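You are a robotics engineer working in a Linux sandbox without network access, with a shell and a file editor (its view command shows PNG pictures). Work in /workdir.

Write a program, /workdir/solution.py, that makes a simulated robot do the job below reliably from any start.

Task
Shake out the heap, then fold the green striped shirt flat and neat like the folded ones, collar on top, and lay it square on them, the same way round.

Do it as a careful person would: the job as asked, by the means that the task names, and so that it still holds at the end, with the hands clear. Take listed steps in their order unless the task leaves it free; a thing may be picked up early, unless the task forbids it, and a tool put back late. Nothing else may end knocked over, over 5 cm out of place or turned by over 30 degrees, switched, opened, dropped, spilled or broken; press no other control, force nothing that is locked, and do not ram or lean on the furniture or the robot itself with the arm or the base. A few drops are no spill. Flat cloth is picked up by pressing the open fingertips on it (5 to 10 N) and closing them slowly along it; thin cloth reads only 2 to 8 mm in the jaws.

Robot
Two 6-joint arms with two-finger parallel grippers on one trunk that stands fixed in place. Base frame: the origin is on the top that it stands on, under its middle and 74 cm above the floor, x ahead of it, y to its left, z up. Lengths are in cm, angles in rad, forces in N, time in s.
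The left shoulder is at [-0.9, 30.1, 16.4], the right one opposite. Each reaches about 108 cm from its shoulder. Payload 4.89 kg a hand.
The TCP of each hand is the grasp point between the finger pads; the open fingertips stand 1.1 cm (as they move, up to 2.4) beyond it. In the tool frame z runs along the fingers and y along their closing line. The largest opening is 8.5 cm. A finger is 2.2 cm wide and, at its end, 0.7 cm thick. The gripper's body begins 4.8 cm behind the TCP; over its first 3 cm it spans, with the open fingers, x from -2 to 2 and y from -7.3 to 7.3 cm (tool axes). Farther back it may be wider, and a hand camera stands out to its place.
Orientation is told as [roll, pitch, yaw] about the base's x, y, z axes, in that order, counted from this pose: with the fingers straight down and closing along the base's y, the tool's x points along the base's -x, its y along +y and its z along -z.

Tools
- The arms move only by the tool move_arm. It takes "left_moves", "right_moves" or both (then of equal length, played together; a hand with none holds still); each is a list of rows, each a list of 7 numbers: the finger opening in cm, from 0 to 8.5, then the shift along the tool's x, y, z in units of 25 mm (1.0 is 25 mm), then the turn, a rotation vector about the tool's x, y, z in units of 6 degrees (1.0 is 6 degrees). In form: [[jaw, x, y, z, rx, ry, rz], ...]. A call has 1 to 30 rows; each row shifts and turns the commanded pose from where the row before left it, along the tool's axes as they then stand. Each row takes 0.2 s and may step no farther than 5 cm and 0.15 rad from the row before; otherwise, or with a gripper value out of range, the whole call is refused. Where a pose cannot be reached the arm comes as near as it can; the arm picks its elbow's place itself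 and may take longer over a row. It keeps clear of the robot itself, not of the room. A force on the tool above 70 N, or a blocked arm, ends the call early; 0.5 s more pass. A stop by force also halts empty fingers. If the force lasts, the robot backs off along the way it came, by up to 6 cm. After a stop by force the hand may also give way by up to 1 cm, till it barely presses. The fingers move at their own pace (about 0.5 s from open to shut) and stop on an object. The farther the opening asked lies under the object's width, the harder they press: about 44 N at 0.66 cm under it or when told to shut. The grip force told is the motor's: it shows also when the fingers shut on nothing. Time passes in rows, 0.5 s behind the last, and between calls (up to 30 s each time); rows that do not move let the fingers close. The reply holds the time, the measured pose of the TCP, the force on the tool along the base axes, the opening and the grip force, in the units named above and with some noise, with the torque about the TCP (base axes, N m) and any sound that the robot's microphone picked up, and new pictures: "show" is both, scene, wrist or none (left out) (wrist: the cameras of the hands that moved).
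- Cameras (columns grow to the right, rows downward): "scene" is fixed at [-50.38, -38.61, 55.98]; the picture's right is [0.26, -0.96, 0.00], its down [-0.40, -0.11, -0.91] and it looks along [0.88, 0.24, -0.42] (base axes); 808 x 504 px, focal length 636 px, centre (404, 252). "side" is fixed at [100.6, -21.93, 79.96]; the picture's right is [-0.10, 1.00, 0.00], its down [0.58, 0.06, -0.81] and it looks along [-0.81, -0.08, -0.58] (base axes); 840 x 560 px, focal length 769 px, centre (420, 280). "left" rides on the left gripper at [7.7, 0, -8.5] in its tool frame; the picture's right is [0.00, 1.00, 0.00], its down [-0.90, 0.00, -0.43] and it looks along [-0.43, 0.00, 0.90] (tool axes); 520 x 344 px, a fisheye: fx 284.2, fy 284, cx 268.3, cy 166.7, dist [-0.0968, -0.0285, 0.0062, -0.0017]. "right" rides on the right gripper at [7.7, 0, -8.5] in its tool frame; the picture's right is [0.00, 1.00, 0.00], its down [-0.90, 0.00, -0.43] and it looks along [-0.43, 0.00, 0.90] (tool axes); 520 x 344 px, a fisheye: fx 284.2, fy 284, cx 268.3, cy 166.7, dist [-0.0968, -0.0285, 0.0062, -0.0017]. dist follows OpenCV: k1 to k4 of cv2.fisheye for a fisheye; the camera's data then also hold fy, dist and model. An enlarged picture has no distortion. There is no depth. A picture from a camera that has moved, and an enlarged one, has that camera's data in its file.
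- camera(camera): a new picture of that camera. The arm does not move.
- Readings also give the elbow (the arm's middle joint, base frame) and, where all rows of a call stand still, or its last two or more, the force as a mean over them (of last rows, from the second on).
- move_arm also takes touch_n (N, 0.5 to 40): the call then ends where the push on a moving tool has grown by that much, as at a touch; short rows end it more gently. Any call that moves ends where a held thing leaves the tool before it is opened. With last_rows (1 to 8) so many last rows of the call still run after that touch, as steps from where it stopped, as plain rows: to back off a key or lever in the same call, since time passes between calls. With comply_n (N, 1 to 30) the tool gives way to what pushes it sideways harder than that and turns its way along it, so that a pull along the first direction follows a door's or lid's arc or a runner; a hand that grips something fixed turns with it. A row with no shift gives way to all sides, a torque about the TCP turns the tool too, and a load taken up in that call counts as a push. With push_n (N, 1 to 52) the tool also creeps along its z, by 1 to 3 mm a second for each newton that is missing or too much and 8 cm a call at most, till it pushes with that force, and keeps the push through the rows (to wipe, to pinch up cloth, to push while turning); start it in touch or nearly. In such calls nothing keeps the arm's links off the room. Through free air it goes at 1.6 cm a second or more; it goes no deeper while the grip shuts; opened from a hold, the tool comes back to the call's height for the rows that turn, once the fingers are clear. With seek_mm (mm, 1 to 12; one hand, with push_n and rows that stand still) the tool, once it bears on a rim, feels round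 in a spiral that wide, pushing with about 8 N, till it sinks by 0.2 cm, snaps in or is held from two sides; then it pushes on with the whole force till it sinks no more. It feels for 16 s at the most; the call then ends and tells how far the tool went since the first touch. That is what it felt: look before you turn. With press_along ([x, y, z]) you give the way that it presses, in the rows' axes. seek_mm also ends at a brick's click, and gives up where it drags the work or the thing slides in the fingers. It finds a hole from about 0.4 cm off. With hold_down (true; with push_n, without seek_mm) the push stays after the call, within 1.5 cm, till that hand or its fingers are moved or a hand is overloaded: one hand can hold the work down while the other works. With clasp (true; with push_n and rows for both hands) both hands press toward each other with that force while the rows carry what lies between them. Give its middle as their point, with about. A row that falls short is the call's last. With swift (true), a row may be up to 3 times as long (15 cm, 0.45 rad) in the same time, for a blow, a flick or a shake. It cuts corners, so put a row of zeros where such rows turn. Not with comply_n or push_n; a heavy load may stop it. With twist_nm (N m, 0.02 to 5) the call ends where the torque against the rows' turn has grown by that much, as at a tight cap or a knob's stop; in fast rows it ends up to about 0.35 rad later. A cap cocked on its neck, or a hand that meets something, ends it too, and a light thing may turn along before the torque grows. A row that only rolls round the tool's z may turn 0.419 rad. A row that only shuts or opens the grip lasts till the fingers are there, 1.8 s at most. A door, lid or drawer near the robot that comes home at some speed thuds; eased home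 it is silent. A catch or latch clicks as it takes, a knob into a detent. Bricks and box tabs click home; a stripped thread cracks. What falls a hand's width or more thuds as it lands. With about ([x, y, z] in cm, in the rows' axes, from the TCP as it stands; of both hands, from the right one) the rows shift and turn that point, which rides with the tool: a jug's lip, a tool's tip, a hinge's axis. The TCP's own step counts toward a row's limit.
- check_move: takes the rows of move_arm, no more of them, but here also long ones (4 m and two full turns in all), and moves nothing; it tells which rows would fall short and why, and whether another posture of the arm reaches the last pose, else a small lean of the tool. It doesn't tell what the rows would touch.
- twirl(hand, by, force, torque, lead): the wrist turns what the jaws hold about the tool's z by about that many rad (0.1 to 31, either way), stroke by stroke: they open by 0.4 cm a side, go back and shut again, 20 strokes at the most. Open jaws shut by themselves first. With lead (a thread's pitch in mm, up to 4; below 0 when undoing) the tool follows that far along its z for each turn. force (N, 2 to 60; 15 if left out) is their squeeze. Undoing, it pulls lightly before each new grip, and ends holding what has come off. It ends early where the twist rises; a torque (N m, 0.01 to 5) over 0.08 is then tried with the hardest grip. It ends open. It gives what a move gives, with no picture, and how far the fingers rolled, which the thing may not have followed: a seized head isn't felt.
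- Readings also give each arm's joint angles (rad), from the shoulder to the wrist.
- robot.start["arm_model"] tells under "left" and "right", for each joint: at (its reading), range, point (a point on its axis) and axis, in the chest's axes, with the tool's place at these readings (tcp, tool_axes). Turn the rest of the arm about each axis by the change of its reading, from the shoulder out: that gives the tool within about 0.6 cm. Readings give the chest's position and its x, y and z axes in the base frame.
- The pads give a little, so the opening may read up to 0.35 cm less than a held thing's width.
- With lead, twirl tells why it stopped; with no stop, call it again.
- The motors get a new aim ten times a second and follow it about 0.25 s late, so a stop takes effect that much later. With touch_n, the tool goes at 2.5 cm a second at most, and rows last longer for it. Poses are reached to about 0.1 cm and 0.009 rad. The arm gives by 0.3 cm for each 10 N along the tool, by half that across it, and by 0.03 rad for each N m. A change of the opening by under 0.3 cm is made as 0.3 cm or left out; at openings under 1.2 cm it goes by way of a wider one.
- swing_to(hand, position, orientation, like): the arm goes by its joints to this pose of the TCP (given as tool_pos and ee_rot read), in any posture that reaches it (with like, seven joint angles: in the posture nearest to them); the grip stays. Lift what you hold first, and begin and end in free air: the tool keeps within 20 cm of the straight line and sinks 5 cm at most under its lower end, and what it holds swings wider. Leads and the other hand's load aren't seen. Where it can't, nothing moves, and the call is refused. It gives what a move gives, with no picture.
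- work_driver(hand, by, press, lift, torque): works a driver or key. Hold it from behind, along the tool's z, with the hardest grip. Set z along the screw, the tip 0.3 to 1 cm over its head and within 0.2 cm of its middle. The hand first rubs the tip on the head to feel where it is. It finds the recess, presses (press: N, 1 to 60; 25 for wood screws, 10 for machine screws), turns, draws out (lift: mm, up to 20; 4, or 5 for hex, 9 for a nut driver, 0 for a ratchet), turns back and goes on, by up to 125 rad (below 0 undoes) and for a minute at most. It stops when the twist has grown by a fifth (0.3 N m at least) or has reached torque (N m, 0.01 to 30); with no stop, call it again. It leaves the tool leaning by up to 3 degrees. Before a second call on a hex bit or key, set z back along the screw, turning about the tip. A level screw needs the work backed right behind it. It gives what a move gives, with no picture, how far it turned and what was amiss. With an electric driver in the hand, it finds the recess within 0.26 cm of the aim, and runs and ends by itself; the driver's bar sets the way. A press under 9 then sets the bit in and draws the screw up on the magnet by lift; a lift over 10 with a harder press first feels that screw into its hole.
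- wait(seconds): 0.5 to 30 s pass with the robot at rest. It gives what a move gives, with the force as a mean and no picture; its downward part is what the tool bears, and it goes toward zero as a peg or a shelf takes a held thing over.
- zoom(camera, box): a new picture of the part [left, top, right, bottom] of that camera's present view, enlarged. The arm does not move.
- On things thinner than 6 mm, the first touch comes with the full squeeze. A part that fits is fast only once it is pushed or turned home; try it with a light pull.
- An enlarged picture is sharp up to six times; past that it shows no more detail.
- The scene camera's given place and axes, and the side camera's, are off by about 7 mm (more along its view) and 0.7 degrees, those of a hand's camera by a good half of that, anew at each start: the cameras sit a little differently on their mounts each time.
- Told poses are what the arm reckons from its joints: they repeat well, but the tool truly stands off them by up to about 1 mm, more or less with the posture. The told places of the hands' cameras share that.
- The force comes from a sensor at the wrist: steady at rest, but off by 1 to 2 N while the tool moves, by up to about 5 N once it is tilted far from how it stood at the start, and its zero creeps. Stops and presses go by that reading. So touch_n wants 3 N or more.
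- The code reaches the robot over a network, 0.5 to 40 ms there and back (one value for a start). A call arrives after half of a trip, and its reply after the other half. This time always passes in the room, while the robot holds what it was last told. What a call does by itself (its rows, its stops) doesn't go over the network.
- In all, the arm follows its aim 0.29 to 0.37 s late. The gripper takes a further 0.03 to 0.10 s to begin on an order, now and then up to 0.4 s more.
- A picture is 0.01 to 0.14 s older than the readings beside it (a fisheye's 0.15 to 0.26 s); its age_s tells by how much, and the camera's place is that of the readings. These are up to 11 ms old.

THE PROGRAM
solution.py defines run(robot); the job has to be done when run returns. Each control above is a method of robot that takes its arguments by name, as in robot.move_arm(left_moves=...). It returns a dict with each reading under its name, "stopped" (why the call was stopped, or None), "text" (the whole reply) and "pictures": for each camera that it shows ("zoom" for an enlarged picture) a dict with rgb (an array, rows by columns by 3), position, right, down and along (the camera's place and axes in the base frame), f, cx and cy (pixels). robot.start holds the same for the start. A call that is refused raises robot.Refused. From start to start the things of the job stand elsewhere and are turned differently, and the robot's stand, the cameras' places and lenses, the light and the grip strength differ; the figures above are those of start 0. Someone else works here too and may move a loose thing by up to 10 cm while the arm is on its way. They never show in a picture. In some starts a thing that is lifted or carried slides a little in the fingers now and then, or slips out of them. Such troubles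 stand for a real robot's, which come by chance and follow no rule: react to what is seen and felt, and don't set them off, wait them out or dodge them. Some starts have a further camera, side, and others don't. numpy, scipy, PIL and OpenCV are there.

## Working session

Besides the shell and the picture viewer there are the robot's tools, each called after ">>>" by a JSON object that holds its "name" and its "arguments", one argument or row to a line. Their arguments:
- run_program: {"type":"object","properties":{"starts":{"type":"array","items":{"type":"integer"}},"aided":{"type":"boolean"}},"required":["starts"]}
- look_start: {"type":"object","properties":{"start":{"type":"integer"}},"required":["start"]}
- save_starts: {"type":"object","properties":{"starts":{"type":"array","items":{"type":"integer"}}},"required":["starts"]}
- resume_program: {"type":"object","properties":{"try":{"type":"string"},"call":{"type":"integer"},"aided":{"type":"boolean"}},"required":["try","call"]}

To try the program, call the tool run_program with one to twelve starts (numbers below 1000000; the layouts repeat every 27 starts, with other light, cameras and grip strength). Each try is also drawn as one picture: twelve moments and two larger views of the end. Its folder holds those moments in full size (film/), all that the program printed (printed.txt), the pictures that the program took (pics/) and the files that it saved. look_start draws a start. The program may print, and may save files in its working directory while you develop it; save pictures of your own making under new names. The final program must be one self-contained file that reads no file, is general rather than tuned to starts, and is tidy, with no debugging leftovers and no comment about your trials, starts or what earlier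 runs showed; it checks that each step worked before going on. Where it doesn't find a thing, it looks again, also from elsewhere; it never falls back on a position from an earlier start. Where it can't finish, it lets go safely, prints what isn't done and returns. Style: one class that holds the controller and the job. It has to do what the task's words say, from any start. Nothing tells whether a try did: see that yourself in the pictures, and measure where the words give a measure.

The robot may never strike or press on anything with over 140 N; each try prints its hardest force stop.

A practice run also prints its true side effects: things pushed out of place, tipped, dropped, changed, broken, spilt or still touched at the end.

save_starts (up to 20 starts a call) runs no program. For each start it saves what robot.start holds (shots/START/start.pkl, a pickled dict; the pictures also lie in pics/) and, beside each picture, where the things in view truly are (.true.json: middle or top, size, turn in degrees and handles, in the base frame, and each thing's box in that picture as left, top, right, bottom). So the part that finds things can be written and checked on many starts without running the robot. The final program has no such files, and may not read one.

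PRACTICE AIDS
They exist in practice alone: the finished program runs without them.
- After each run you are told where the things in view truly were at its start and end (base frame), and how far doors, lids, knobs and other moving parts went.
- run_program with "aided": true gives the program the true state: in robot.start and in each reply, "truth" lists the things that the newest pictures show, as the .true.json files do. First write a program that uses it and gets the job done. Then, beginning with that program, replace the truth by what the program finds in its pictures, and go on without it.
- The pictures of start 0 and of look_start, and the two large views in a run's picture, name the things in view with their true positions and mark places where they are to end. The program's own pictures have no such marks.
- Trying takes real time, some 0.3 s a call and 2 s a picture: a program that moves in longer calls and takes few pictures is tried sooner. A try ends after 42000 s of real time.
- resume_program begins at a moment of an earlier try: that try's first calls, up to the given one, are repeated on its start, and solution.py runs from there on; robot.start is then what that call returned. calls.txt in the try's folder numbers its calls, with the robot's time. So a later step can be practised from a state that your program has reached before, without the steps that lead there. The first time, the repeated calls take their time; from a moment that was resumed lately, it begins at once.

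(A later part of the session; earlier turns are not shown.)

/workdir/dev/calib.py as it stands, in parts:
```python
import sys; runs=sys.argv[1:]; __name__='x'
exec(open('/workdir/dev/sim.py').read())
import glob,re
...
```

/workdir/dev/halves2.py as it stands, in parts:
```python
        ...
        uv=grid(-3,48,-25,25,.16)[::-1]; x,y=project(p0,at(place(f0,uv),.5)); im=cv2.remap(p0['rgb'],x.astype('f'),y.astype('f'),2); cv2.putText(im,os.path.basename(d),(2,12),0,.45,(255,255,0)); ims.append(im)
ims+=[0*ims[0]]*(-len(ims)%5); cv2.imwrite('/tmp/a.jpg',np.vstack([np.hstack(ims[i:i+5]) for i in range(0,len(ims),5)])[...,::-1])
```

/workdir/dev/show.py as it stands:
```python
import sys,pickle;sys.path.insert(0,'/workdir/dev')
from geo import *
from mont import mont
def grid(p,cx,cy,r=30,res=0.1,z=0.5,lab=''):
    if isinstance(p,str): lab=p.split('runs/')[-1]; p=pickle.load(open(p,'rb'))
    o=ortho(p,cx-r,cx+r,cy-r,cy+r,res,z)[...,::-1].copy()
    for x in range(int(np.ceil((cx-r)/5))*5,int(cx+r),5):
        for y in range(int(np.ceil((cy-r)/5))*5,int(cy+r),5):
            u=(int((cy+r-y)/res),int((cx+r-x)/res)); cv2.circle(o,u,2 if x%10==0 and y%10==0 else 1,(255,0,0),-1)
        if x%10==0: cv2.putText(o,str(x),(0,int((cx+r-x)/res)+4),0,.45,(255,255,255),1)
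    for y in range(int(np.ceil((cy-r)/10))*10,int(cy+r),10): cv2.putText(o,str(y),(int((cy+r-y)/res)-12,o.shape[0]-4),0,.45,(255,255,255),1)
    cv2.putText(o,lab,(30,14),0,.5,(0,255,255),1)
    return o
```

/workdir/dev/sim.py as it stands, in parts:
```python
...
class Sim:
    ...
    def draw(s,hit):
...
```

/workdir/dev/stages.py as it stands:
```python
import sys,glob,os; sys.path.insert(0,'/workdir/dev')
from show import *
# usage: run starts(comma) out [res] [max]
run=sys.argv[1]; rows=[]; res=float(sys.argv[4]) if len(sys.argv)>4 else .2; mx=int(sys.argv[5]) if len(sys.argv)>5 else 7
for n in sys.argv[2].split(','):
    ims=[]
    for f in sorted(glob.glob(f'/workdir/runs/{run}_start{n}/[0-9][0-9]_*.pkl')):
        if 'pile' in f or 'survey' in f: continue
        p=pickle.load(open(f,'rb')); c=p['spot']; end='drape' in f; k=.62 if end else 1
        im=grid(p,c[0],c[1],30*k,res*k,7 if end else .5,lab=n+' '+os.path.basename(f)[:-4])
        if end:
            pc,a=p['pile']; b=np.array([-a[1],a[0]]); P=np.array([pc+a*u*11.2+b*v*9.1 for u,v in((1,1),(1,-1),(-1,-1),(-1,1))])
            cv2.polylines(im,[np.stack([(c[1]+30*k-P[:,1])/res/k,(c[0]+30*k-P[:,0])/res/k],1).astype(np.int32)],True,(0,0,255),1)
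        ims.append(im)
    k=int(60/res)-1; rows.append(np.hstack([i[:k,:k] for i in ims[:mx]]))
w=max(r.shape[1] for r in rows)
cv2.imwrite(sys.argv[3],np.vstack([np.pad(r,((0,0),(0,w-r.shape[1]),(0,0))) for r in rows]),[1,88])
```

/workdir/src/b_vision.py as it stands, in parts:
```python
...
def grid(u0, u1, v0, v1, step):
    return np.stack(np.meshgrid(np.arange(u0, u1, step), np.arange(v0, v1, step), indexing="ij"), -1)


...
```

```bash
cd /workdir; python dev/stages.py 024 40,44,61,28 /tmp/b.jpg .27 9; python - <<'EOF'
import pickle,glob,numpy as np
for n in (40,44):
    for f in sorted(glob.glob(f'/workdir/runs/024_start{n}/[0-9][0-9]_*.pkl')):
        p=pickle.load(open(f,'rb')); print(n,f[-14:],np.round(p['pile'][0],1),np.degrees(np.arctan2(*p['pile'][1][::-1])).round(1))
EOF
```

```text
40 /01_survey.pkl [ 21.7 -19.7] -6.0
40 40/02_drag.pkl [ 21.7 -19.7] -6.0
40 0/03_shake.pkl [ 21.7 -19.7] -6.0
40 /04_spread.pkl [ 21.7 -19.7] -6.0
40 0/05_shake.pkl [ 21.7 -19.7] -6.0
40 /06_spread.pkl [ 21.7 -19.7] -6.0
40 0/07_shake.pkl [ 21.7 -19.7] -6.0
40 /08_spread.pkl [ 21.7 -19.7] -6.0
44 /01_survey.pkl [ 24.5 -19.4] -20.7
44 44/02_drag.pkl [ 24.5 -19.4] -20.7
44 4/03_shake.pkl [ 24.5 -19.4] -20.7
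44 /04_spread.pkl [ 24.5 -19.4] -20.7
44 4/05_shake.pkl [ 24.5 -19.4] -20.7
44 4/06_shake.pkl [ 24.5 -19.4] -20.7
44 /07_spread.pkl [ 24.5 -19.4] -20.7
44 /08_spread.pkl [ 24.5 -19.4] -20.7
44 4/09_halve.pkl [ 24.5 -19.4] -20.7
44 44/10_pile.pkl [ 24.5 -19.4] -20.7
```

View /tmp/b.jpg

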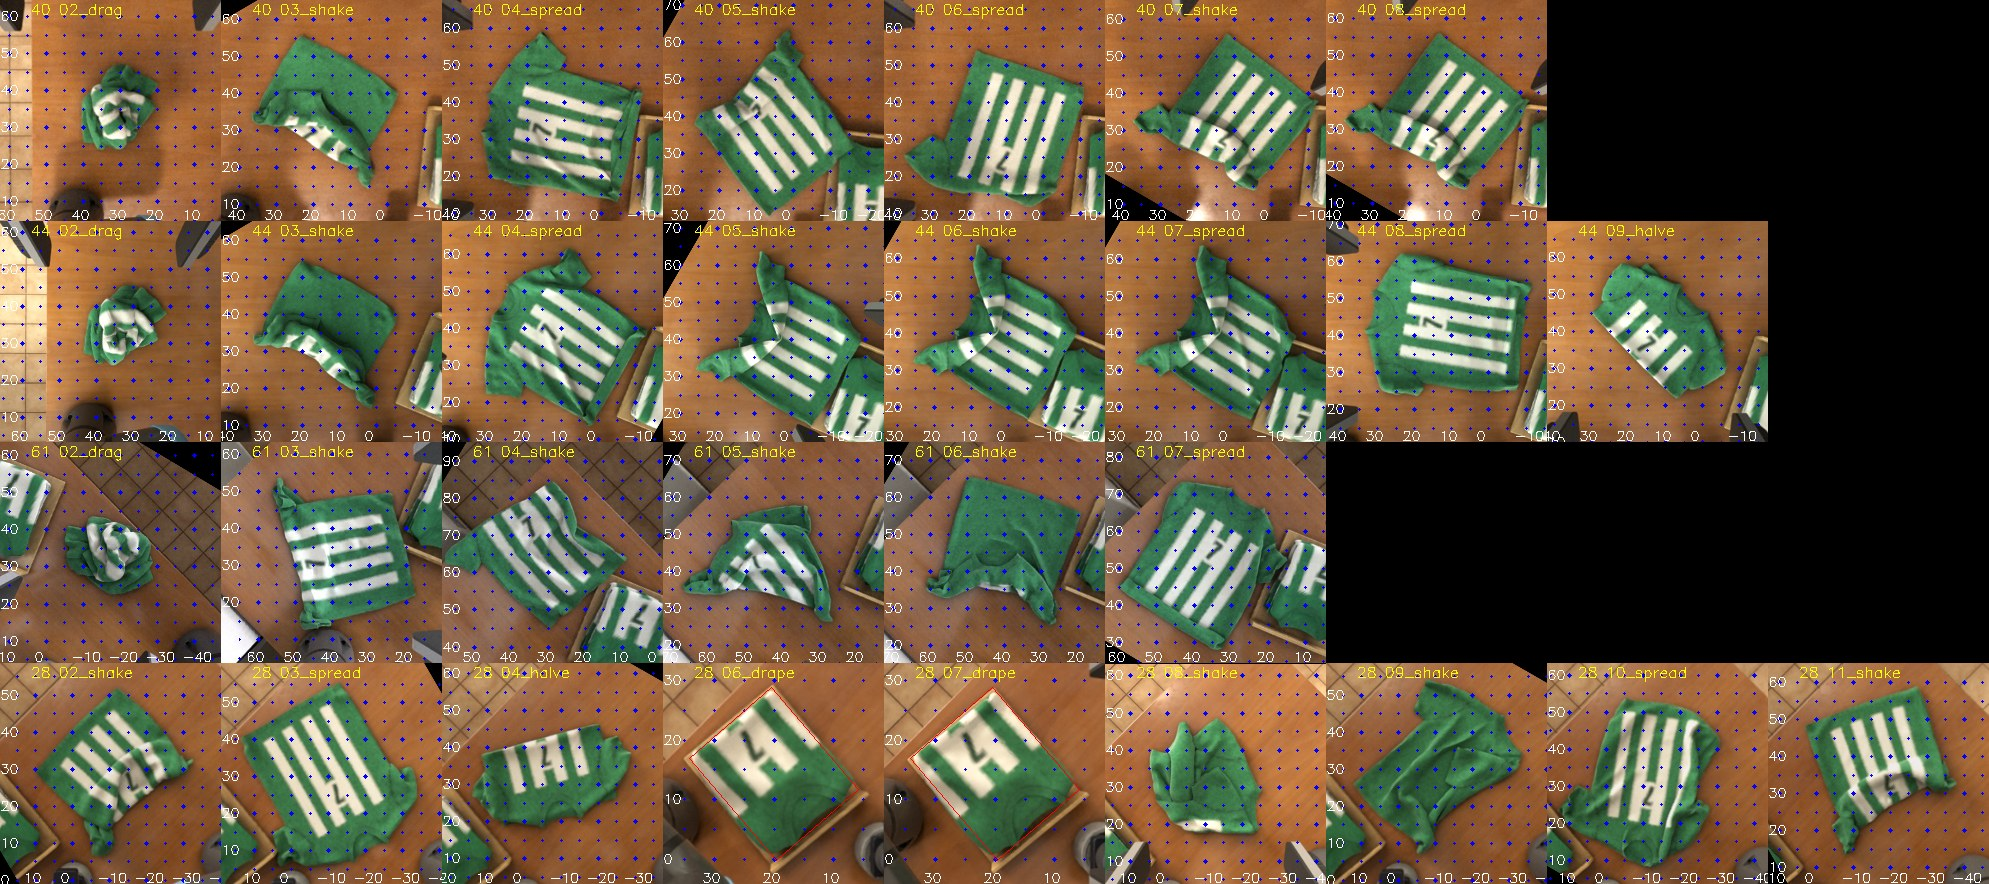

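```bash
cd /workdir; cat > dev/lay.py <<'EOF'
import sys; ns=[int(a) for a in sys.argv[1:]]; __name__='x'
exec(open('/workdir/dev/sim.py').read())
ims=[]
for n in ns:
    m=Sim(n); k=.4; xy=grid(-35,95,-75,85,k)[::-1,::-1]; im=m.draw(lambda z:xy)[...,::-1].copy(); P=lambda q:tuple(map(int,((85-q[1])/k,(95-q[0])/k)))
    for x in range(-30,95,10):
        for y in range(-70,85,10): cv2.circle(im,P((x,y)),1,(255,0,0),-1)
    for c in ((6,42),(6,-42),(0,0)):
        cv2.circle(im,P(c),int(8/k),(60,60,60),-1)
        if c[1]: cv2.circle(im,P(c),int(27/k),(0,0,255),1); cv2.circle(im,P(c),int(76/k),(0,0,255),1)
    cv2.putText(im,str(n),(3,14),0,.5,(0,0,0),1); ims.append(im)
ims+=[0*ims[0]]*(-len(ims)%4); cv2.imwrite('/tmp/a.jpg',np.vstack([np.hstack(ims[i:i+4]) for i in range(0,len(ims),4)]))
EOF
python dev/lay.py 0 7 2 13 17 5 12 19 24 11 20 1; sed -n '/^0*3[0-9] /p;/^0*1[0-9] /p' runs/024_start61/calls.txt | cut -c1-150 | head -40; cut -d'|' -f1 runs/024_start61/log.txt | sed -n 1,12p | cut -c1-200
```

```text
10 22.2 s move_arm
11 23.7 s move_arm
12 25.2 s move_arm
13 27.5 s move_arm
14 28.4 s move_arm
15 28.4 s camera
16 30.9 s move_arm
17 32.8 s move_arm
18 32.8 s camera
19 34.5 s move_arm
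30 50.3 s camera
31 50.4 s zoom
32 72.0 s move_arm
33 73.5 s move_arm
34 75.0 s move_arm
35 76.7 s move_arm
36 82.6 s move_arm
37 84.3 s move_arm
38 86.0 s move_arm
39 86.1 s camera
[tilt left [ -9.7 -16.2]] t=18 r=54 
[look survey] t=18 r=54 
[drag cost 0.2 left sw0 [0 0]/[0 0]] t=18 r=55 
[push] t=25 r=176 l:[ 15.8 -14.6   3.7] w=6.59 g=2 F=[0 0 6] r:[42.  -7.1 43.2] w=8.53 g=0 F=[0 0 0] 
[shut True] t=28 r=347 l:[ 15.8 -14.6   4. ] w=0.92 g=46 F=[-1  2  9] r:[42.  -7.1 43.2] w=8.53 g=0 F=[0 0 0] 
[hang] t=28 r=441 l:[ 15.8 -14.4   4.6] w=0.92 g=46 F=[0 0 1] r:[42.  -7.1 43.2] w=8.53 g=0 F=[0 0 0] 
[laid] t=31 r=676 l:[ 33.8 -17.6   4.1] w=0.92 g=45 F=[-2  0  7] r:[42.  -7.1 43.2] w=8.53 g=0 F=[0 0 0] 
[free] t=33 r=752 
[SHORT None ] t=34 r=770 l:[ 33.7 -17.4  11.9] w=8.53 g=0 F=[0 0 0] r:[42.5 -7.1 43.4] w=8.53 g=0 F=[0 0 0] 
[SHORT None ] t=35 r=773 l:[ 33.6 -17.5  12.2] w=8.53 g=0 F=[0 0 0] r:[42.9 -7.  43.4] w=8.53 g=0 F=[0 0 0] 
[SHORT None ] t=36 r=776 l:[ 33.6 -17.5  12.4] w=8.53 g=0 F=[ 0  0 -1] r:[43.3 -6.8 43.6] w=8.53 g=0 F=[0 0 0] 
[RELEASE e, dict.fromkeys(HANDS, 8.5))     ~~~~~~~~~~~^^^^^^^^^^^^^^^^^^^^^^^^^^^^^^^^^^^^   File "solution.py", line 607, in travel     raise RuntimeError("an arm is held up") RuntimeError: an arm is
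```

View /tmp/a.jpg

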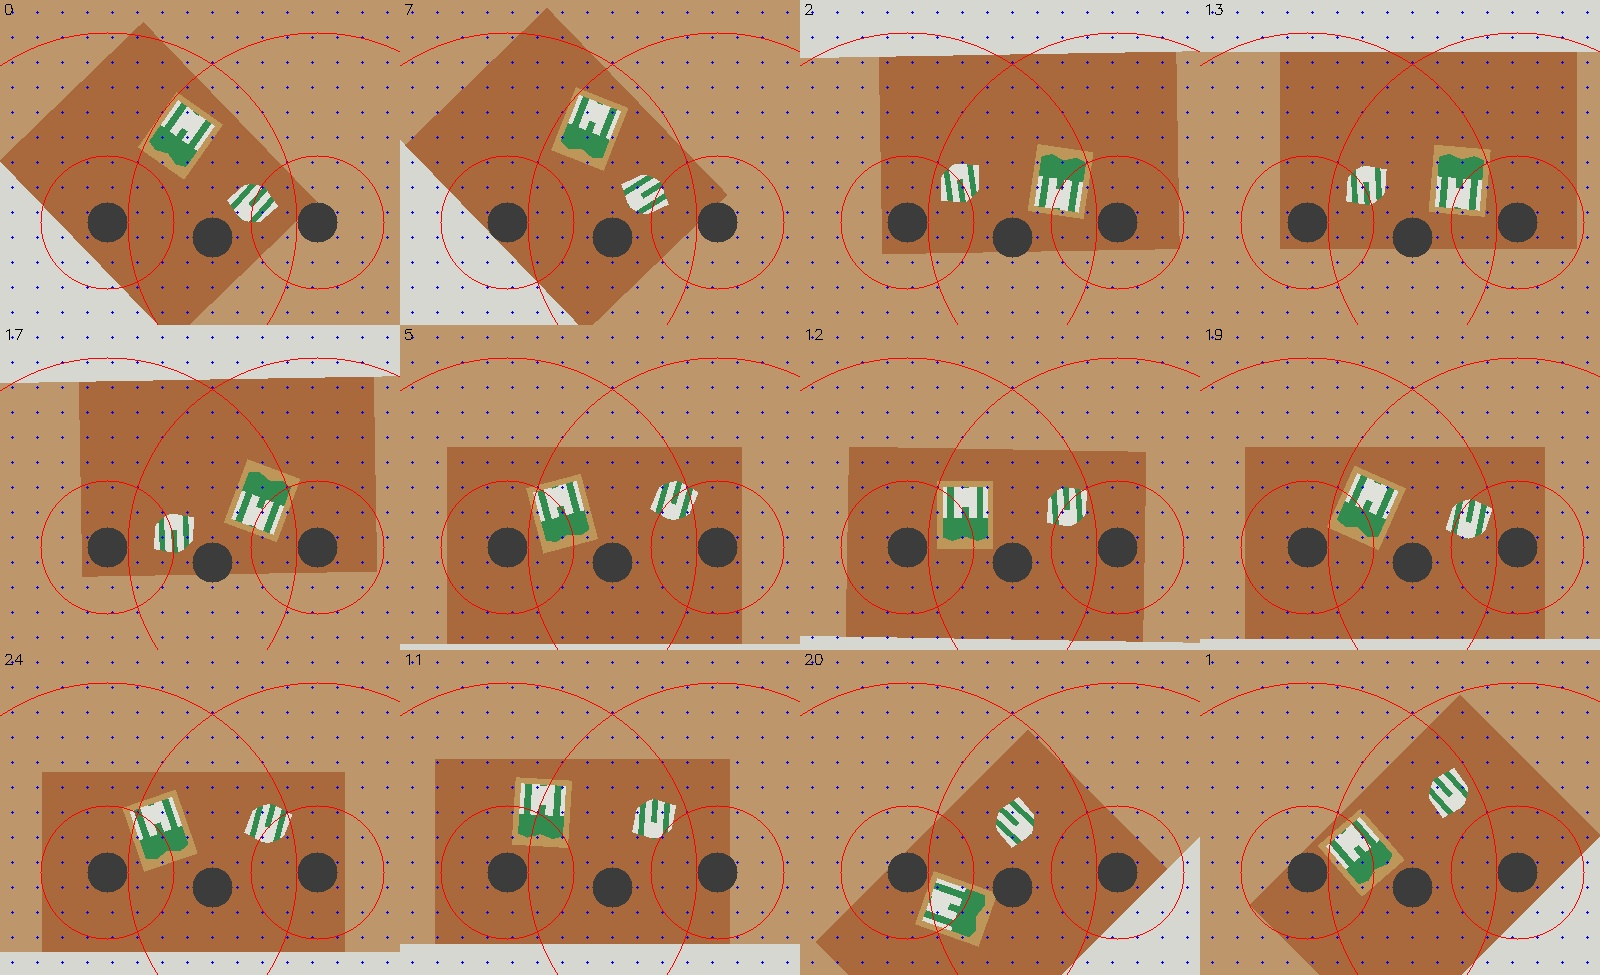

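View /workdir/runs/024_start61/film.png

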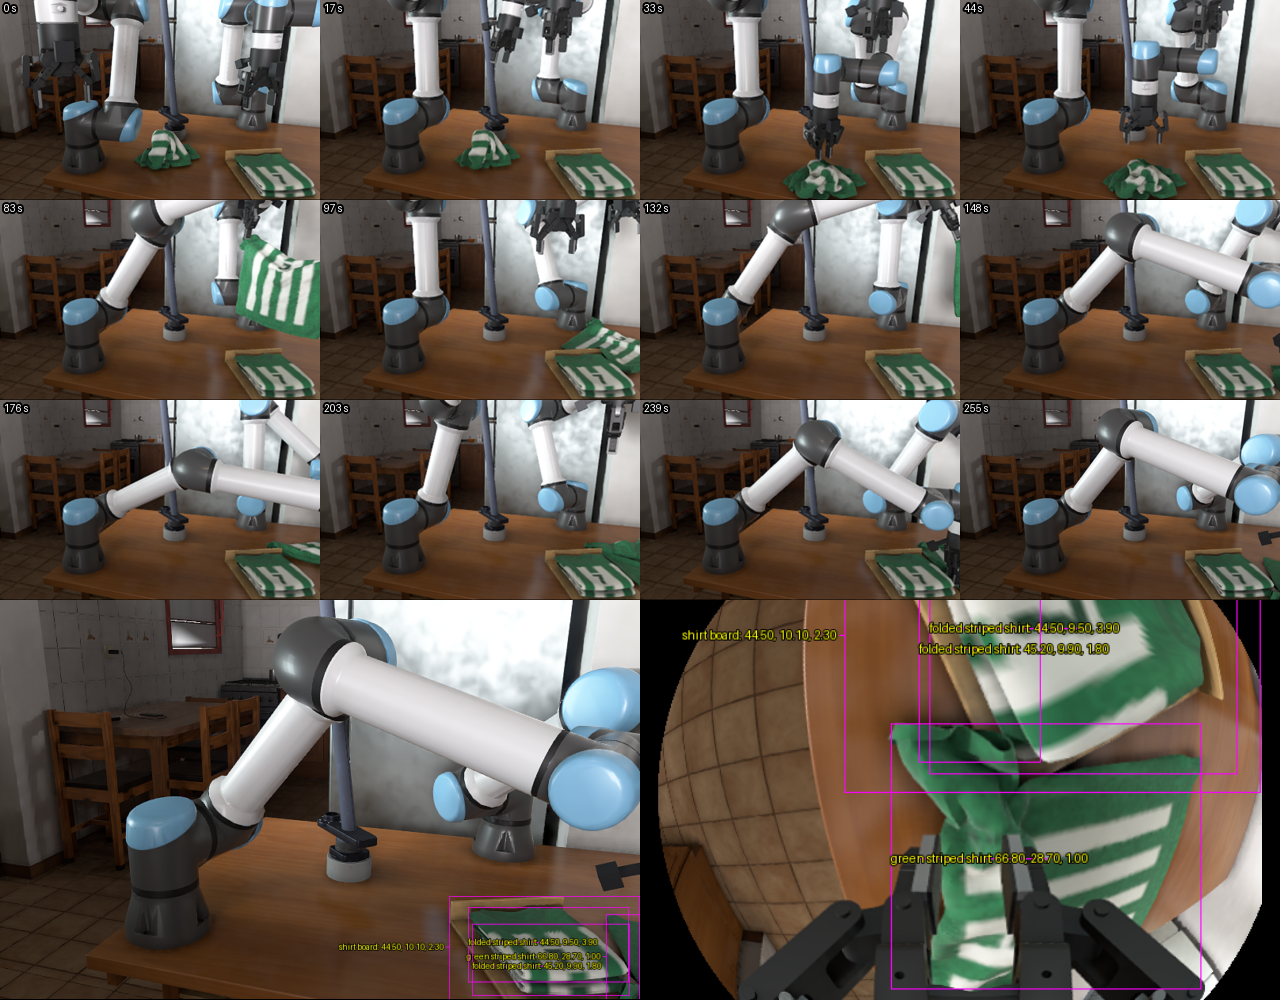

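```bash
cd /workdir; ls; ls dev src; wc -l src/*.py; cat src/a_geometry.py
```

```text
dev
pics
runs
shots
solution.py
src
src_022
src_tuck
src_v8
start0
dev:
__pycache__
base.py
batch3.py
build.sh
calib.py
calib2.py
costs.sh
ctl.py
ctl_old.py
ed.py
ends.py
fin.py
flare.py
geo.py
halves.py
halves2.py
hangs.py
hems.py
hfold.py
kin.py
lay.py
layouts.json
log.py
log_tail.py
m1.jpg
m2.jpg
mock.py
mockall.sh
mont.py
motion.py
moves.py
offs.py
replan.py
scores.py
show.py
sim.py
stages.py
sweep.py
v0.py
v10.py
v11.py
v4.py
v5.py
v6.py
v7.py
v8.py
v9.py
why.py
why2.py

src:
a_geometry.py
b_vision.py
c_tracks.py
d_job.py
  183 src/a_geometry.py
  230 src/b_vision.py
  113 src/c_tracks.py
  664 src/d_job.py
 1190 total
"""Shake out a striped shirt, fold it and lay it on the pile of folded ones.

Both hands lift the shirt by two tips of the heap, shake it and lay it down. They take it again by the hem and spread it
face up, then across its middle and lay it down doubled. Last they pinch it along one side and drape it on the pile, so
that both sides end up underneath. A look from above after every step decides what comes next.
Lengths are in cm, angles in rad.
"""
import contextlib
import itertools
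from types import SimpleNamespace

import cv2
import numpy as np
from scipy import ndimage, optimize
from scipy.spatial.transform import Rotation

# The robot. The left arm is the mirror image of the right one.
HANDS = ("left", "right")
UP = np.array([0.0, 0.0, 1.0])
TOOL_DOWN = np.diag([-1.0, 1.0, -1.0])
MIRROR = {"left": np.array([1.0, -1.0, 1.0]), "right": np.ones(3)}
BASE = np.array([6.0, -42.0, 16.39])
UPPER_ARM, FOREARM, WRIST_SIDE, WRIST_LINK, TOOL_LENGTH, ARM_SIDE = 42.5, 39.2, 12.7, 10.0, 24.2, 13.4
JOINT_LOW = np.array([-2.9, -1.6, 0.33, -1.08, 0.3, -2.97])
JOINT_HIGH = np.array([2.9, 1.9, 2.8, 4.7, 2.84, 2.97])
CAMERA, SURVEY, MIDDLE = np.array([7.7, 0.0, -8.5]), np.array([40.0, -22.0, 52.0]), np.array([30.0, 0.0])
# Capsules: base, shoulder, upper arm, elbow, forearm, three wrist links, camera, knuckles, fingers.
RADII = np.array([9.5, 9.0, 8.0, 8.0, 5.0, 4.7, 4.7, 4.5, 2.7, 2.3, 1.9])
MARGINS = np.array([0.5, 0.5, 0.5, 0.5, 1.2, 1.2, 0.5, 0, 0, 0, 0])
POST = np.array([[[0, 0, 0], [0, 0, 4]], [[-9, 0, 10], [8, 0, 10]], [[0, 0, 10], [-16, 0, 80]]], float)
POST_RADII = np.array([5.0, 3.0, 3.0])


def vec(*a):
    return np.array(a, float)


def dot(a, b):
    return (a * b).sum(-1)


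def unit(a):
    return a / (np.linalg.norm(a, axis=-1, keepdims=True) + 1e-9)


def heading(angle):
    return np.stack([np.cos(angle), np.sin(angle)], -1)


def bearing(d):
    return np.arctan2(d[..., 1], d[..., 0])


def wrap(angle):
    return (angle + np.pi) % (2 * np.pi) - np.pi


def at(xy, z):
    xy = np.asarray(xy, float)[..., :2]
    return np.concatenate([xy, np.broadcast_to(np.asarray(z, float)[..., None], xy.shape[:-1] + (1,))], -1)


def turned(v, axis, angle):
    c, s = np.cos(angle)[..., None], np.sin(angle)[..., None]
    return v * c + np.cross(axis, v) * s + axis * dot(axis, v)[..., None] * (1 - c)


def tip_reach(jaw):
    """How far the fingertips stand beyond the TCP at this opening."""
    return 2.4 - 5.7 * (1 - np.sqrt(1 - ((np.asarray(jaw) / 2 - 0.52) / 5.7) ** 2))


def tool_axes(azimuth, lean=0.0, roll=0.0, flip=1.0):
    """Fingers down and closing along the azimuth; lean tilts about the closing line, roll moves the wrist along it."""
    azimuth, lean, roll, flip = np.broadcast_arrays(*(np.asarray(a, float) for a in (azimuth, lean, roll, flip)))
    y = at(heading(azimuth), 0.0)
    ridge = np.cross(UP, y)
    z = turned(turned(-UP + 0 * y, y, lean), ridge, roll)
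    y = turned(y, ridge, roll) * flip[..., None]
    return np.stack([np.cross(y, z), y, z], -1)


def inverse(hand, p, R):
    """Joint angles (elbow up) for TCP poses, and how far each pose is inside the arm's range."""
    m = MIRROR[hand]
    p, tx, tz = np.broadcast_arrays(p * m, R[..., 0] * m, R[..., 2] * m)
    w3 = p - TOOL_LENGTH * tz - BASE
    r = np.hypot(w3[..., 0], w3[..., 1])
    q1 = wrap(bearing(w3) - np.arcsin(np.clip(ARM_SIDE / r, -1, 1)))
    f = at(heading(q1), 0.0)
    side = np.cross(UP, f)
    pitch = np.arctan2(-dot(tz, f), -tz[..., 2])
    e = np.cos(pitch)[..., None] * f - np.sin(pitch)[..., None] * UP
    w1 = w3 - WRIST_LINK * e
    a, b = dot(w1, f), w1[..., 2]
    c3 = (a * a + b * b - UPPER_ARM ** 2 - FOREARM ** 2) / (2 * UPPER_ARM * FOREARM)
    q3 = np.arccos(np.clip(c3, -1, 1))
    q2 = np.arctan2(a, b) - np.arctan2(FOREARM * np.sin(q3), UPPER_ARM + FOREARM * np.cos(q3))
    q5 = np.arccos(np.clip(dot(tz, side), -1, 1))
    q6 = np.arctan2(dot(tx, np.cross(e, tz)), -dot(tx, e))
    q = np.stack([q1, q2, q3, q2 + q3 - pitch, q5, q6], -1)
    room = np.minimum(30 * np.minimum(q - JOINT_LOW, JOINT_HIGH - q).min(-1), r - ARM_SIDE - 2.5)
    return q, room


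def forward(hand, q):
    """TCP position, tool axes and the end points of the capsules around the links."""
    q1, q2, q3, q4, q5, q6 = (q[..., i:i + 1] for i in range(6))
    f = at(heading(q[..., 0]), 0.0)
    side = np.cross(UP, f)
    b = BASE + 0 * f
    elbow = b + UPPER_ARM * (np.sin(q2) * f + np.cos(q2) * UP)
    w1 = elbow + FOREARM * (np.sin(q2 + q3) * f + np.cos(q2 + q3) * UP) + (ARM_SIDE - WRIST_SIDE) * side
    pitch = q2 + q3 - q4
    e = np.cos(pitch) * f - np.sin(pitch) * UP
    w2 = w1 + WRIST_SIDE * side
    w3 = w2 + WRIST_LINK * e
    tz = -(np.sin(pitch) * f + np.cos(pitch) * UP) * np.sin(q5) + side * np.cos(q5)
    tx = -e * np.cos(q6) + np.cross(e, tz) * np.sin(q6)
    ty = np.cross(tz, tx)
    p = w3 + TOOL_LENGTH * tz
    ends = [(b - 14 * UP, b + UP), (b, b + 14.5 * side), (b + 13.8 * side, elbow + 13.8 * side),
            (elbow + 14.5 * side, elbow + side), (elbow + 0.7 * side, w1), (w1 - 1.5 * side, w2),
            (w2 - 1.5 * e, w3), (w3 - 1.5 * tz, p - 11 * tz), (p - 9 * tz + 7 * tx, p - 10 * tz - 5 * tx),
            (p - 6.3 * tz - 5.1 * ty, p - 6.3 * tz + 5.1 * ty), (p - 5 * tz, p + tz)]
    m = MIRROR[hand]
    tx, tz = tx * m, tz * m
    return p * m, np.stack([tx, np.cross(tz, tx), tz], -1), np.stack([np.stack(c, -2) for c in ends], -3) * m


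def capsule_gap(a, ra, b, rb):
    """Smallest gap between two sets of capsules (..., n, 2, 3)."""
    a, b = a[..., :, None, :, :].astype(np.float32), b[..., None, :, :, :].astype(np.float32)
    mul = lambda x, y: np.einsum("...i,...i->...", x, y)
    u, v, w = a[..., 1, :] - a[..., 0, :], b[..., 1, :] - b[..., 0, :], a[..., 0, :] - b[..., 0, :]
    uu, uv, vv, uw, vw = mul(u, u), mul(u, v), mul(v, v), mul(u, w), mul(v, w)
    s = np.clip((uv * vw - vv * uw) / (uu * vv - uv * uv + 1e-2), 0, 1)
    t = np.clip((uv * s + vw) / (vv + 1e-6), 0, 1)
    s = np.clip((uv * t - uw) / (uu + 1e-6), 0, 1)
    d = w + s[..., None] * u - t[..., None] * v
    return (np.sqrt(mul(d, d)) - ra[:, None] - rb).min((-1, -2))


def self_gap(links):
    """Gap of one arm to its own shoulder and to the post."""
    return np.minimum(capsule_gap(links[..., 6:, :, :], RADII[6:], links[..., :3, :, :], RADII[:3]),
                      capsule_gap(links[..., 3:, :, :], RADII[3:], POST, POST_RADII))


def mutual_gap(a, b):
    return capsule_gap(a, RADII + MARGINS, b, RADII + MARGINS)


def left_of(d):
    return np.stack([-d[..., 1], d[..., 0]], -1)


def place(frame, uv):
    """Points given along and across a frame (origin, axis), in the base frame."""
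    uv = np.asarray(uv, float)
    return frame[0] + uv[..., :1] * frame[1] + uv[..., 1:] * left_of(frame[1])


def local(frame, xy):
    d = xy[..., :2] - frame[0]
    return np.stack([dot(d, frame[1]), dot(d, left_of(frame[1]))], -1)


def mirrored(*uv):
    return np.array([(u, side * v) for u, v in uv for side in (1, -1)], float)


def outside(frame, half, xy):
    """How far points lie outside a rectangle; below zero inside it."""
    return (np.abs(local(frame, xy)) - half).max(-1)


def excess(x):
    return np.clip(x, 0, None)


def ring(centre, radius):
    return centre + radius * heading(np.arange(6) * np.pi / 3)
```

```bash
cd /workdir; cat src/b_vision.py
```

```text
# The shirt: u runs from the hem to the collar, v across. Frames of folded shirts stand in their middle.
LENGTH, AREA, HALF_FOLD = 42.8, 1500.0, 21.2
STRIPE_FROM, STRIPE_TO, STRIPE_PITCH, STRIPE_WIDTH = 3.6, 33.4, 5.93, 3.2
FOLDED, BOARD, PILE_TOP, THICKNESS = vec(11.2, 9.1), vec(13.5, 11.3), 5.0, 2.3
CELL, FINGER_ROW = 0.25, 210


def grid(u0, u1, v0, v1, step):
    return np.stack(np.meshgrid(np.arange(u0, u1, step), np.arange(v0, v1, step), indexing="ij"), -1)


def front_print(u, v):
    """1 where the shirt's front is white, -1 where it is green, 0 on the number."""
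    stripe = (np.abs(np.abs(v) % STRIPE_PITCH - STRIPE_PITCH / 2) < STRIPE_WIDTH / 2) & (np.abs(v) < 2 * STRIPE_PITCH)
    white = stripe & (u > STRIPE_FROM) & (u < STRIPE_TO)
    return np.where((np.abs(v) < 1.4) & (np.abs(u - 25.5) < 3.8), 0.5, 2.0 * white - 1)


def pattern(uv, **layers):
    """Sample points with a weight for each layer of a top view; a perfect match scores 1."""
    total = sum(np.abs(w).sum() for w in layers.values())
    return SimpleNamespace(uv=uv.reshape(-1, 2), layers={k: w.ravel() / total for k, w in layers.items()})


def front_pattern(start):
    """The shirt spread out face up, from this far above its hem on."""
    uv = grid(max(start - 4, 0) + 1.25, 40.5, -19.75, 20, 0.5)
    u, v = uv[..., 0], np.abs(uv[..., 1])
    inside = np.where(v < 7, 1, 0.5 * ((v < 15) & (u < 36))) * (u > start + 1)
    around = (v > 17) & (u < 22) | (u < start - 1)
    return pattern(uv, tone=front_print(u, v) * inside, cloth=-0.5 * around)


def hem_pattern():
    uv = grid(-3.75, 12, -19.75, 20, 0.5)
    u, v = uv[..., 0], np.abs(uv[..., 1])
    inside, around = (u > 0.8) & (v < 14.8), (u < -0.8) | (v > 17)
    return pattern(uv, cloth=inside * np.where((u < 4) | (v > 11.5), 1, 0.1) - 1.0 * around,
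                   tone=-1.0 * (inside & (u < 2.5)))


def folded_pattern():
    uv = grid(-13.75, 14, -11.75, 12, 0.5)
    u, v = uv[..., 0], uv[..., 1]
    inside, around = (np.abs(u + 1) < 9.5) & (np.abs(v) < 8.3), (np.abs(uv) > FOLDED + 0.9).any(-1)
    return pattern(uv, tone=front_print(u + STRIPE_TO - 1.0, v) * inside, cloth=-1.0 * around)


FLAT, HALVED, HEM, PACKAGE = front_pattern(0), front_pattern(HALF_FOLD - 0.6), hem_pattern(), folded_pattern()


def project(picture, points):
    d = points - np.asarray(picture["position"])
    x, y, z = (d @ np.asarray(picture[k]) for k in ("right", "down", "along"))
    r = np.hypot(x, y) + 1e-9
    angle = np.arctan2(r, z)
    if picture.get("model") == "fisheye":
        radius = angle * np.polyval([*picture["dist"][::-1], 1], angle ** 2)
    else:
        radius = np.tan(np.minimum(angle, 1.2))
    scale = np.where(angle < 1.2, radius, 99) / r
    return picture["cx"] + picture["f"] * x * scale, picture["cy"] + picture.get("fy", picture["f"]) * y * scale


def tilted(picture, tilt):
    """The picture with its camera turned about its own right and down axes."""
    names = ("right", "down", "along")
    axes = np.array([picture[name] for name in names])
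    return {**picture, **dict(zip(names, Rotation.from_rotvec(tilt @ axes[:2]).apply(axes)))}


def mount_error(pictures, points):
    """The tilt at which two pictures from one place, turned against each other, show the same cloth at these points."""
    rows = np.array([project(picture, points)[1] for picture in pictures])
    points = points[((rows > 10) & (rows < FINGER_ROW)).all(0)]
    colours = [np.moveaxis(np.log(picture["rgb"] + 3.0), -1, 0) for picture in pictures]
    greens = [ndimage.gaussian_filter(np.clip(4 * (g - np.maximum(r, b)) - 0.3, 0, 1), 1.5) for r, g, b in colours]

    def shown(tilt):
        return [ndimage.map_coordinates(green, project(tilted(picture, tilt), points)[::-1], order=1, mode="nearest")
                for picture, green in zip(pictures, greens)]

    tilt = optimize.minimize(lambda tilt: np.abs(np.subtract(*shown(tilt))).sum() + 1e4 * tilt @ tilt, np.zeros(2),
                             method="Nelder-Mead", options=dict(initial_simplex=0.01 * np.eye(3, 2), xatol=2e-4)).x
    first, second = shown(tilt)
    trusted = first.sum() > 250 and np.abs(first - second).sum() < 0.15 * first.sum() and np.linalg.norm(tilt) < 0.04
    return tilt if trusted else None


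def top_view(picture, centre, half, z, cell=CELL):
    """The picture drawn on the level plane at height z and sorted by colour."""
    xy = centre + grid(-half, half, -half, half, cell)
    u, v = project(picture, at(xy, z))
    rgb = cv2.remap(cv2.GaussianBlur(picture["rgb"], (0, 0), 0.7), u.astype(np.float32), v.astype(np.float32),
                    cv2.INTER_LINEAR)
    r, g, b = np.moveaxis(np.log(rgb + 3.0), -1, 0)
    green = ndimage.binary_opening((g - r > 0.22) & (g > b), iterations=int(0.3 / cell) + 1)
    level = np.median(g[green]) if green.any() else np.inf
    white = ~green & (np.abs(r - b) < 0.32) & (g > level - 0.1) & (ndimage.distance_transform_edt(~green) * cell < 4)
    if white.any():
        white &= r - b < np.median((r - b)[white]) + 0.17
    view = SimpleNamespace(xy=xy, cell=cell, z=z, eye=np.asarray(picture["position"], float), warmth=r - b, light=r,
                           green=green, white=white)
    return keep_only(view, ndimage.binary_fill_holes(ndimage.binary_opening(green | white, iterations=2)))


def keep_only(view, mask):
    view.mask, view.points = mask, view.xy[mask]
    view.cloth = 2.0 * mask - 1
    view.tone = (1.0 * view.white - view.green) * mask
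    return view


def area(view):
    return len(view.points) * view.cell ** 2


def seen_at(view, z):
    """Where the view's lines of sight cross another height."""
    return view.eye[:2] + (view.xy - view.eye[:2]) * (view.eye[2] - z) / (view.eye[2] - view.z)


def blobs(view, least):
    """Connected pieces of cloth with at least so much green in them, the largest first."""
    labels, n = ndimage.label(view.mask)
    area = np.bincount(labels[view.green & view.mask], minlength=n + 1) * view.cell ** 2
    return [labels == k for k in np.argsort(-area) if k and area[k] >= least]


def sample(view, layer, xy):
    return ndimage.map_coordinates(layer, np.moveaxis((xy - view.xy[0, 0]) / view.cell, -1, 0), order=1, mode="nearest")


def agreement(view, shape, frame):
    xy = place(frame, shape.uv)
    return sum(sample(view, getattr(view, name), xy) @ w for name, w in shape.layers.items())


def match(view, shape):
    """The frame in which a pattern fits the view best, and its score."""
    skip = int(round(0.5 / view.cell))
    maps = {name: getattr(view, name)[::skip, ::skip].astype(np.float32) for name in shape.layers}
    middle = shape.uv.mean(0)
    reach = int(np.linalg.norm(shape.uv - middle, axis=1).max() * 2) + 2
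    found = []
    for angle in np.radians(np.arange(0, 360, 5)):
        cells = np.round(2 * place((0, heading(angle)), shape.uv - middle)).astype(int) + reach
        score = 0
        for name, w in shape.layers.items():
            kernel = np.zeros((2 * reach + 1,) * 2, np.float32)
            np.add.at(kernel, tuple(cells.T), w)
            score = score + cv2.filter2D(maps[name], -1, kernel, borderType=cv2.BORDER_REPLICATE)
        i, j = np.unravel_index(score.argmax(), score.shape)
        found.append((score[i, j], *view.xy[i * skip, j * skip], 20 * angle))

    def frame(x):
        return place((x[:2], heading(x[2] / 20)), -middle), heading(x[2] / 20)

    x = np.array(max(found)[1:])
    best = optimize.minimize(lambda x: -agreement(view, shape, frame(x)), x, method="Nelder-Mead",
                             options=dict(initial_simplex=x + np.vstack([np.zeros(3), 0.6 * np.eye(3)]), xatol=0.03))
    return frame(best.x), -best.fun


def extent(view, frame):
    """The lowest and the highest u and v of the cloth."""
    return np.percentile(local(frame, view.points), (0.2, 99.8), axis=0)


def face(view, frame):
    """-1 if the shirt shows its plain back above the hem, else 1."""
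    return -1 if sample(view, view.tone + 0.6 * view.mask, place(frame, grid(5, 12, -11, 11, 0.5))).sum() < 0 else 1


def farthest_tips(points):
    """Pairs of far apart corners of an outline, the farthest first."""
    hull = cv2.convexHull(points.astype(np.float32))[:, 0].astype(float)
    pairs = []
    for pair in sorted(itertools.combinations(hull, 2), key=lambda p: -np.linalg.norm(p[0] - p[1])):
        pair = np.array(pair)
        if all(min(np.abs(pair - p).max(), np.abs(pair[::-1] - p).max()) > 6 for p in pairs):
            pairs.append(pair)
    return pairs[:8]


def sleeve_tips(view, frame):
    """The ends of the sleeves; with the front up and the collar ahead, the first one lies on the left."""
    u, v = local(frame, view.points).T
    return view.points[[np.argmax(side * v - 0.3 * np.abs(u - 29)) for side in (1, -1)[::face(view, frame)]]]


def inside_tips(points, tips, depth):
    """Points this far in from tips of the cloth, in the middle of the cloth there."""
    middles = [points[np.linalg.norm(points - tip, axis=1) < 2 * depth].mean(0) for tip in tips]
    return tips + depth * unit(middles - tips)


def fit_table(views):
    """The rectangle that best covers the wood colour around the robot: its frame and half sizes."""
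    xy, vote = views[0].xy, -0.002
    for view in views:
        seen = (view.warmth > 0.35) & (view.light > 3.8)
        wood = np.percentile(view.warmth[seen & (np.linalg.norm(xy - (20, 0), axis=-1) < 30)], 60)
        shades = np.clip(100 * view.warmth[seen], 0, 100 * wood).astype(np.uint8)
        limit = cv2.threshold(shades, 0, 1, cv2.THRESH_OTSU)[0] / 100
        vote = vote + seen * np.clip(np.minimum(view.warmth - limit, wood + 0.35 - view.warmth), -0.1, 0.1)
    edges, best = np.arange(-130, 131), (-np.inf,)
    for angle in np.radians(np.arange(0, 90, 1.0)):
        u, v = local((0, heading(angle)), xy).reshape(-1, 2).T
        votes = np.histogram2d(u, v, (edges, edges), weights=vote.ravel())[0]
        box = np.array([[110, 150], [110, 150]])
        for k in (0, 1) * 4:
            total = np.r_[0, np.moveaxis(votes, k, 0)[:, slice(*box[1 - k])].sum(1).cumsum()]
            box[k] = total[:126].argmin(), 135 + total[135:].argmax()
        score = total[box[1, 1]] - total[box[1, 0]]
        if score > best[0]:
            best = score, (place((0, heading(angle)), edges[box].mean(1)), heading(angle)), np.diff(box).ravel() / 2
    return best[1:]


def wall_on_left(views, frame, half):
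    """The table's frame, turned so that the long side behind which less floor shows is on its left, and its half sizes."""
    axis = frame[1] if half[0] > half[1] else left_of(frame[1])
    half = np.sort(half)[::-1]
    u, v = np.moveaxis(local((frame[0], axis), views[0].xy), -1, 0)
    beyond = np.sign(v) * ((np.abs(u) < half[0]) & (np.abs(np.abs(v) - half[1] - 12) < 9))
    floor = sum(np.sign(view.warmth - 0.33) * (view.light > 4.3) for view in views)
    return (frame[0], -axis if (floor * beyond).sum() > 0 else axis), half
```

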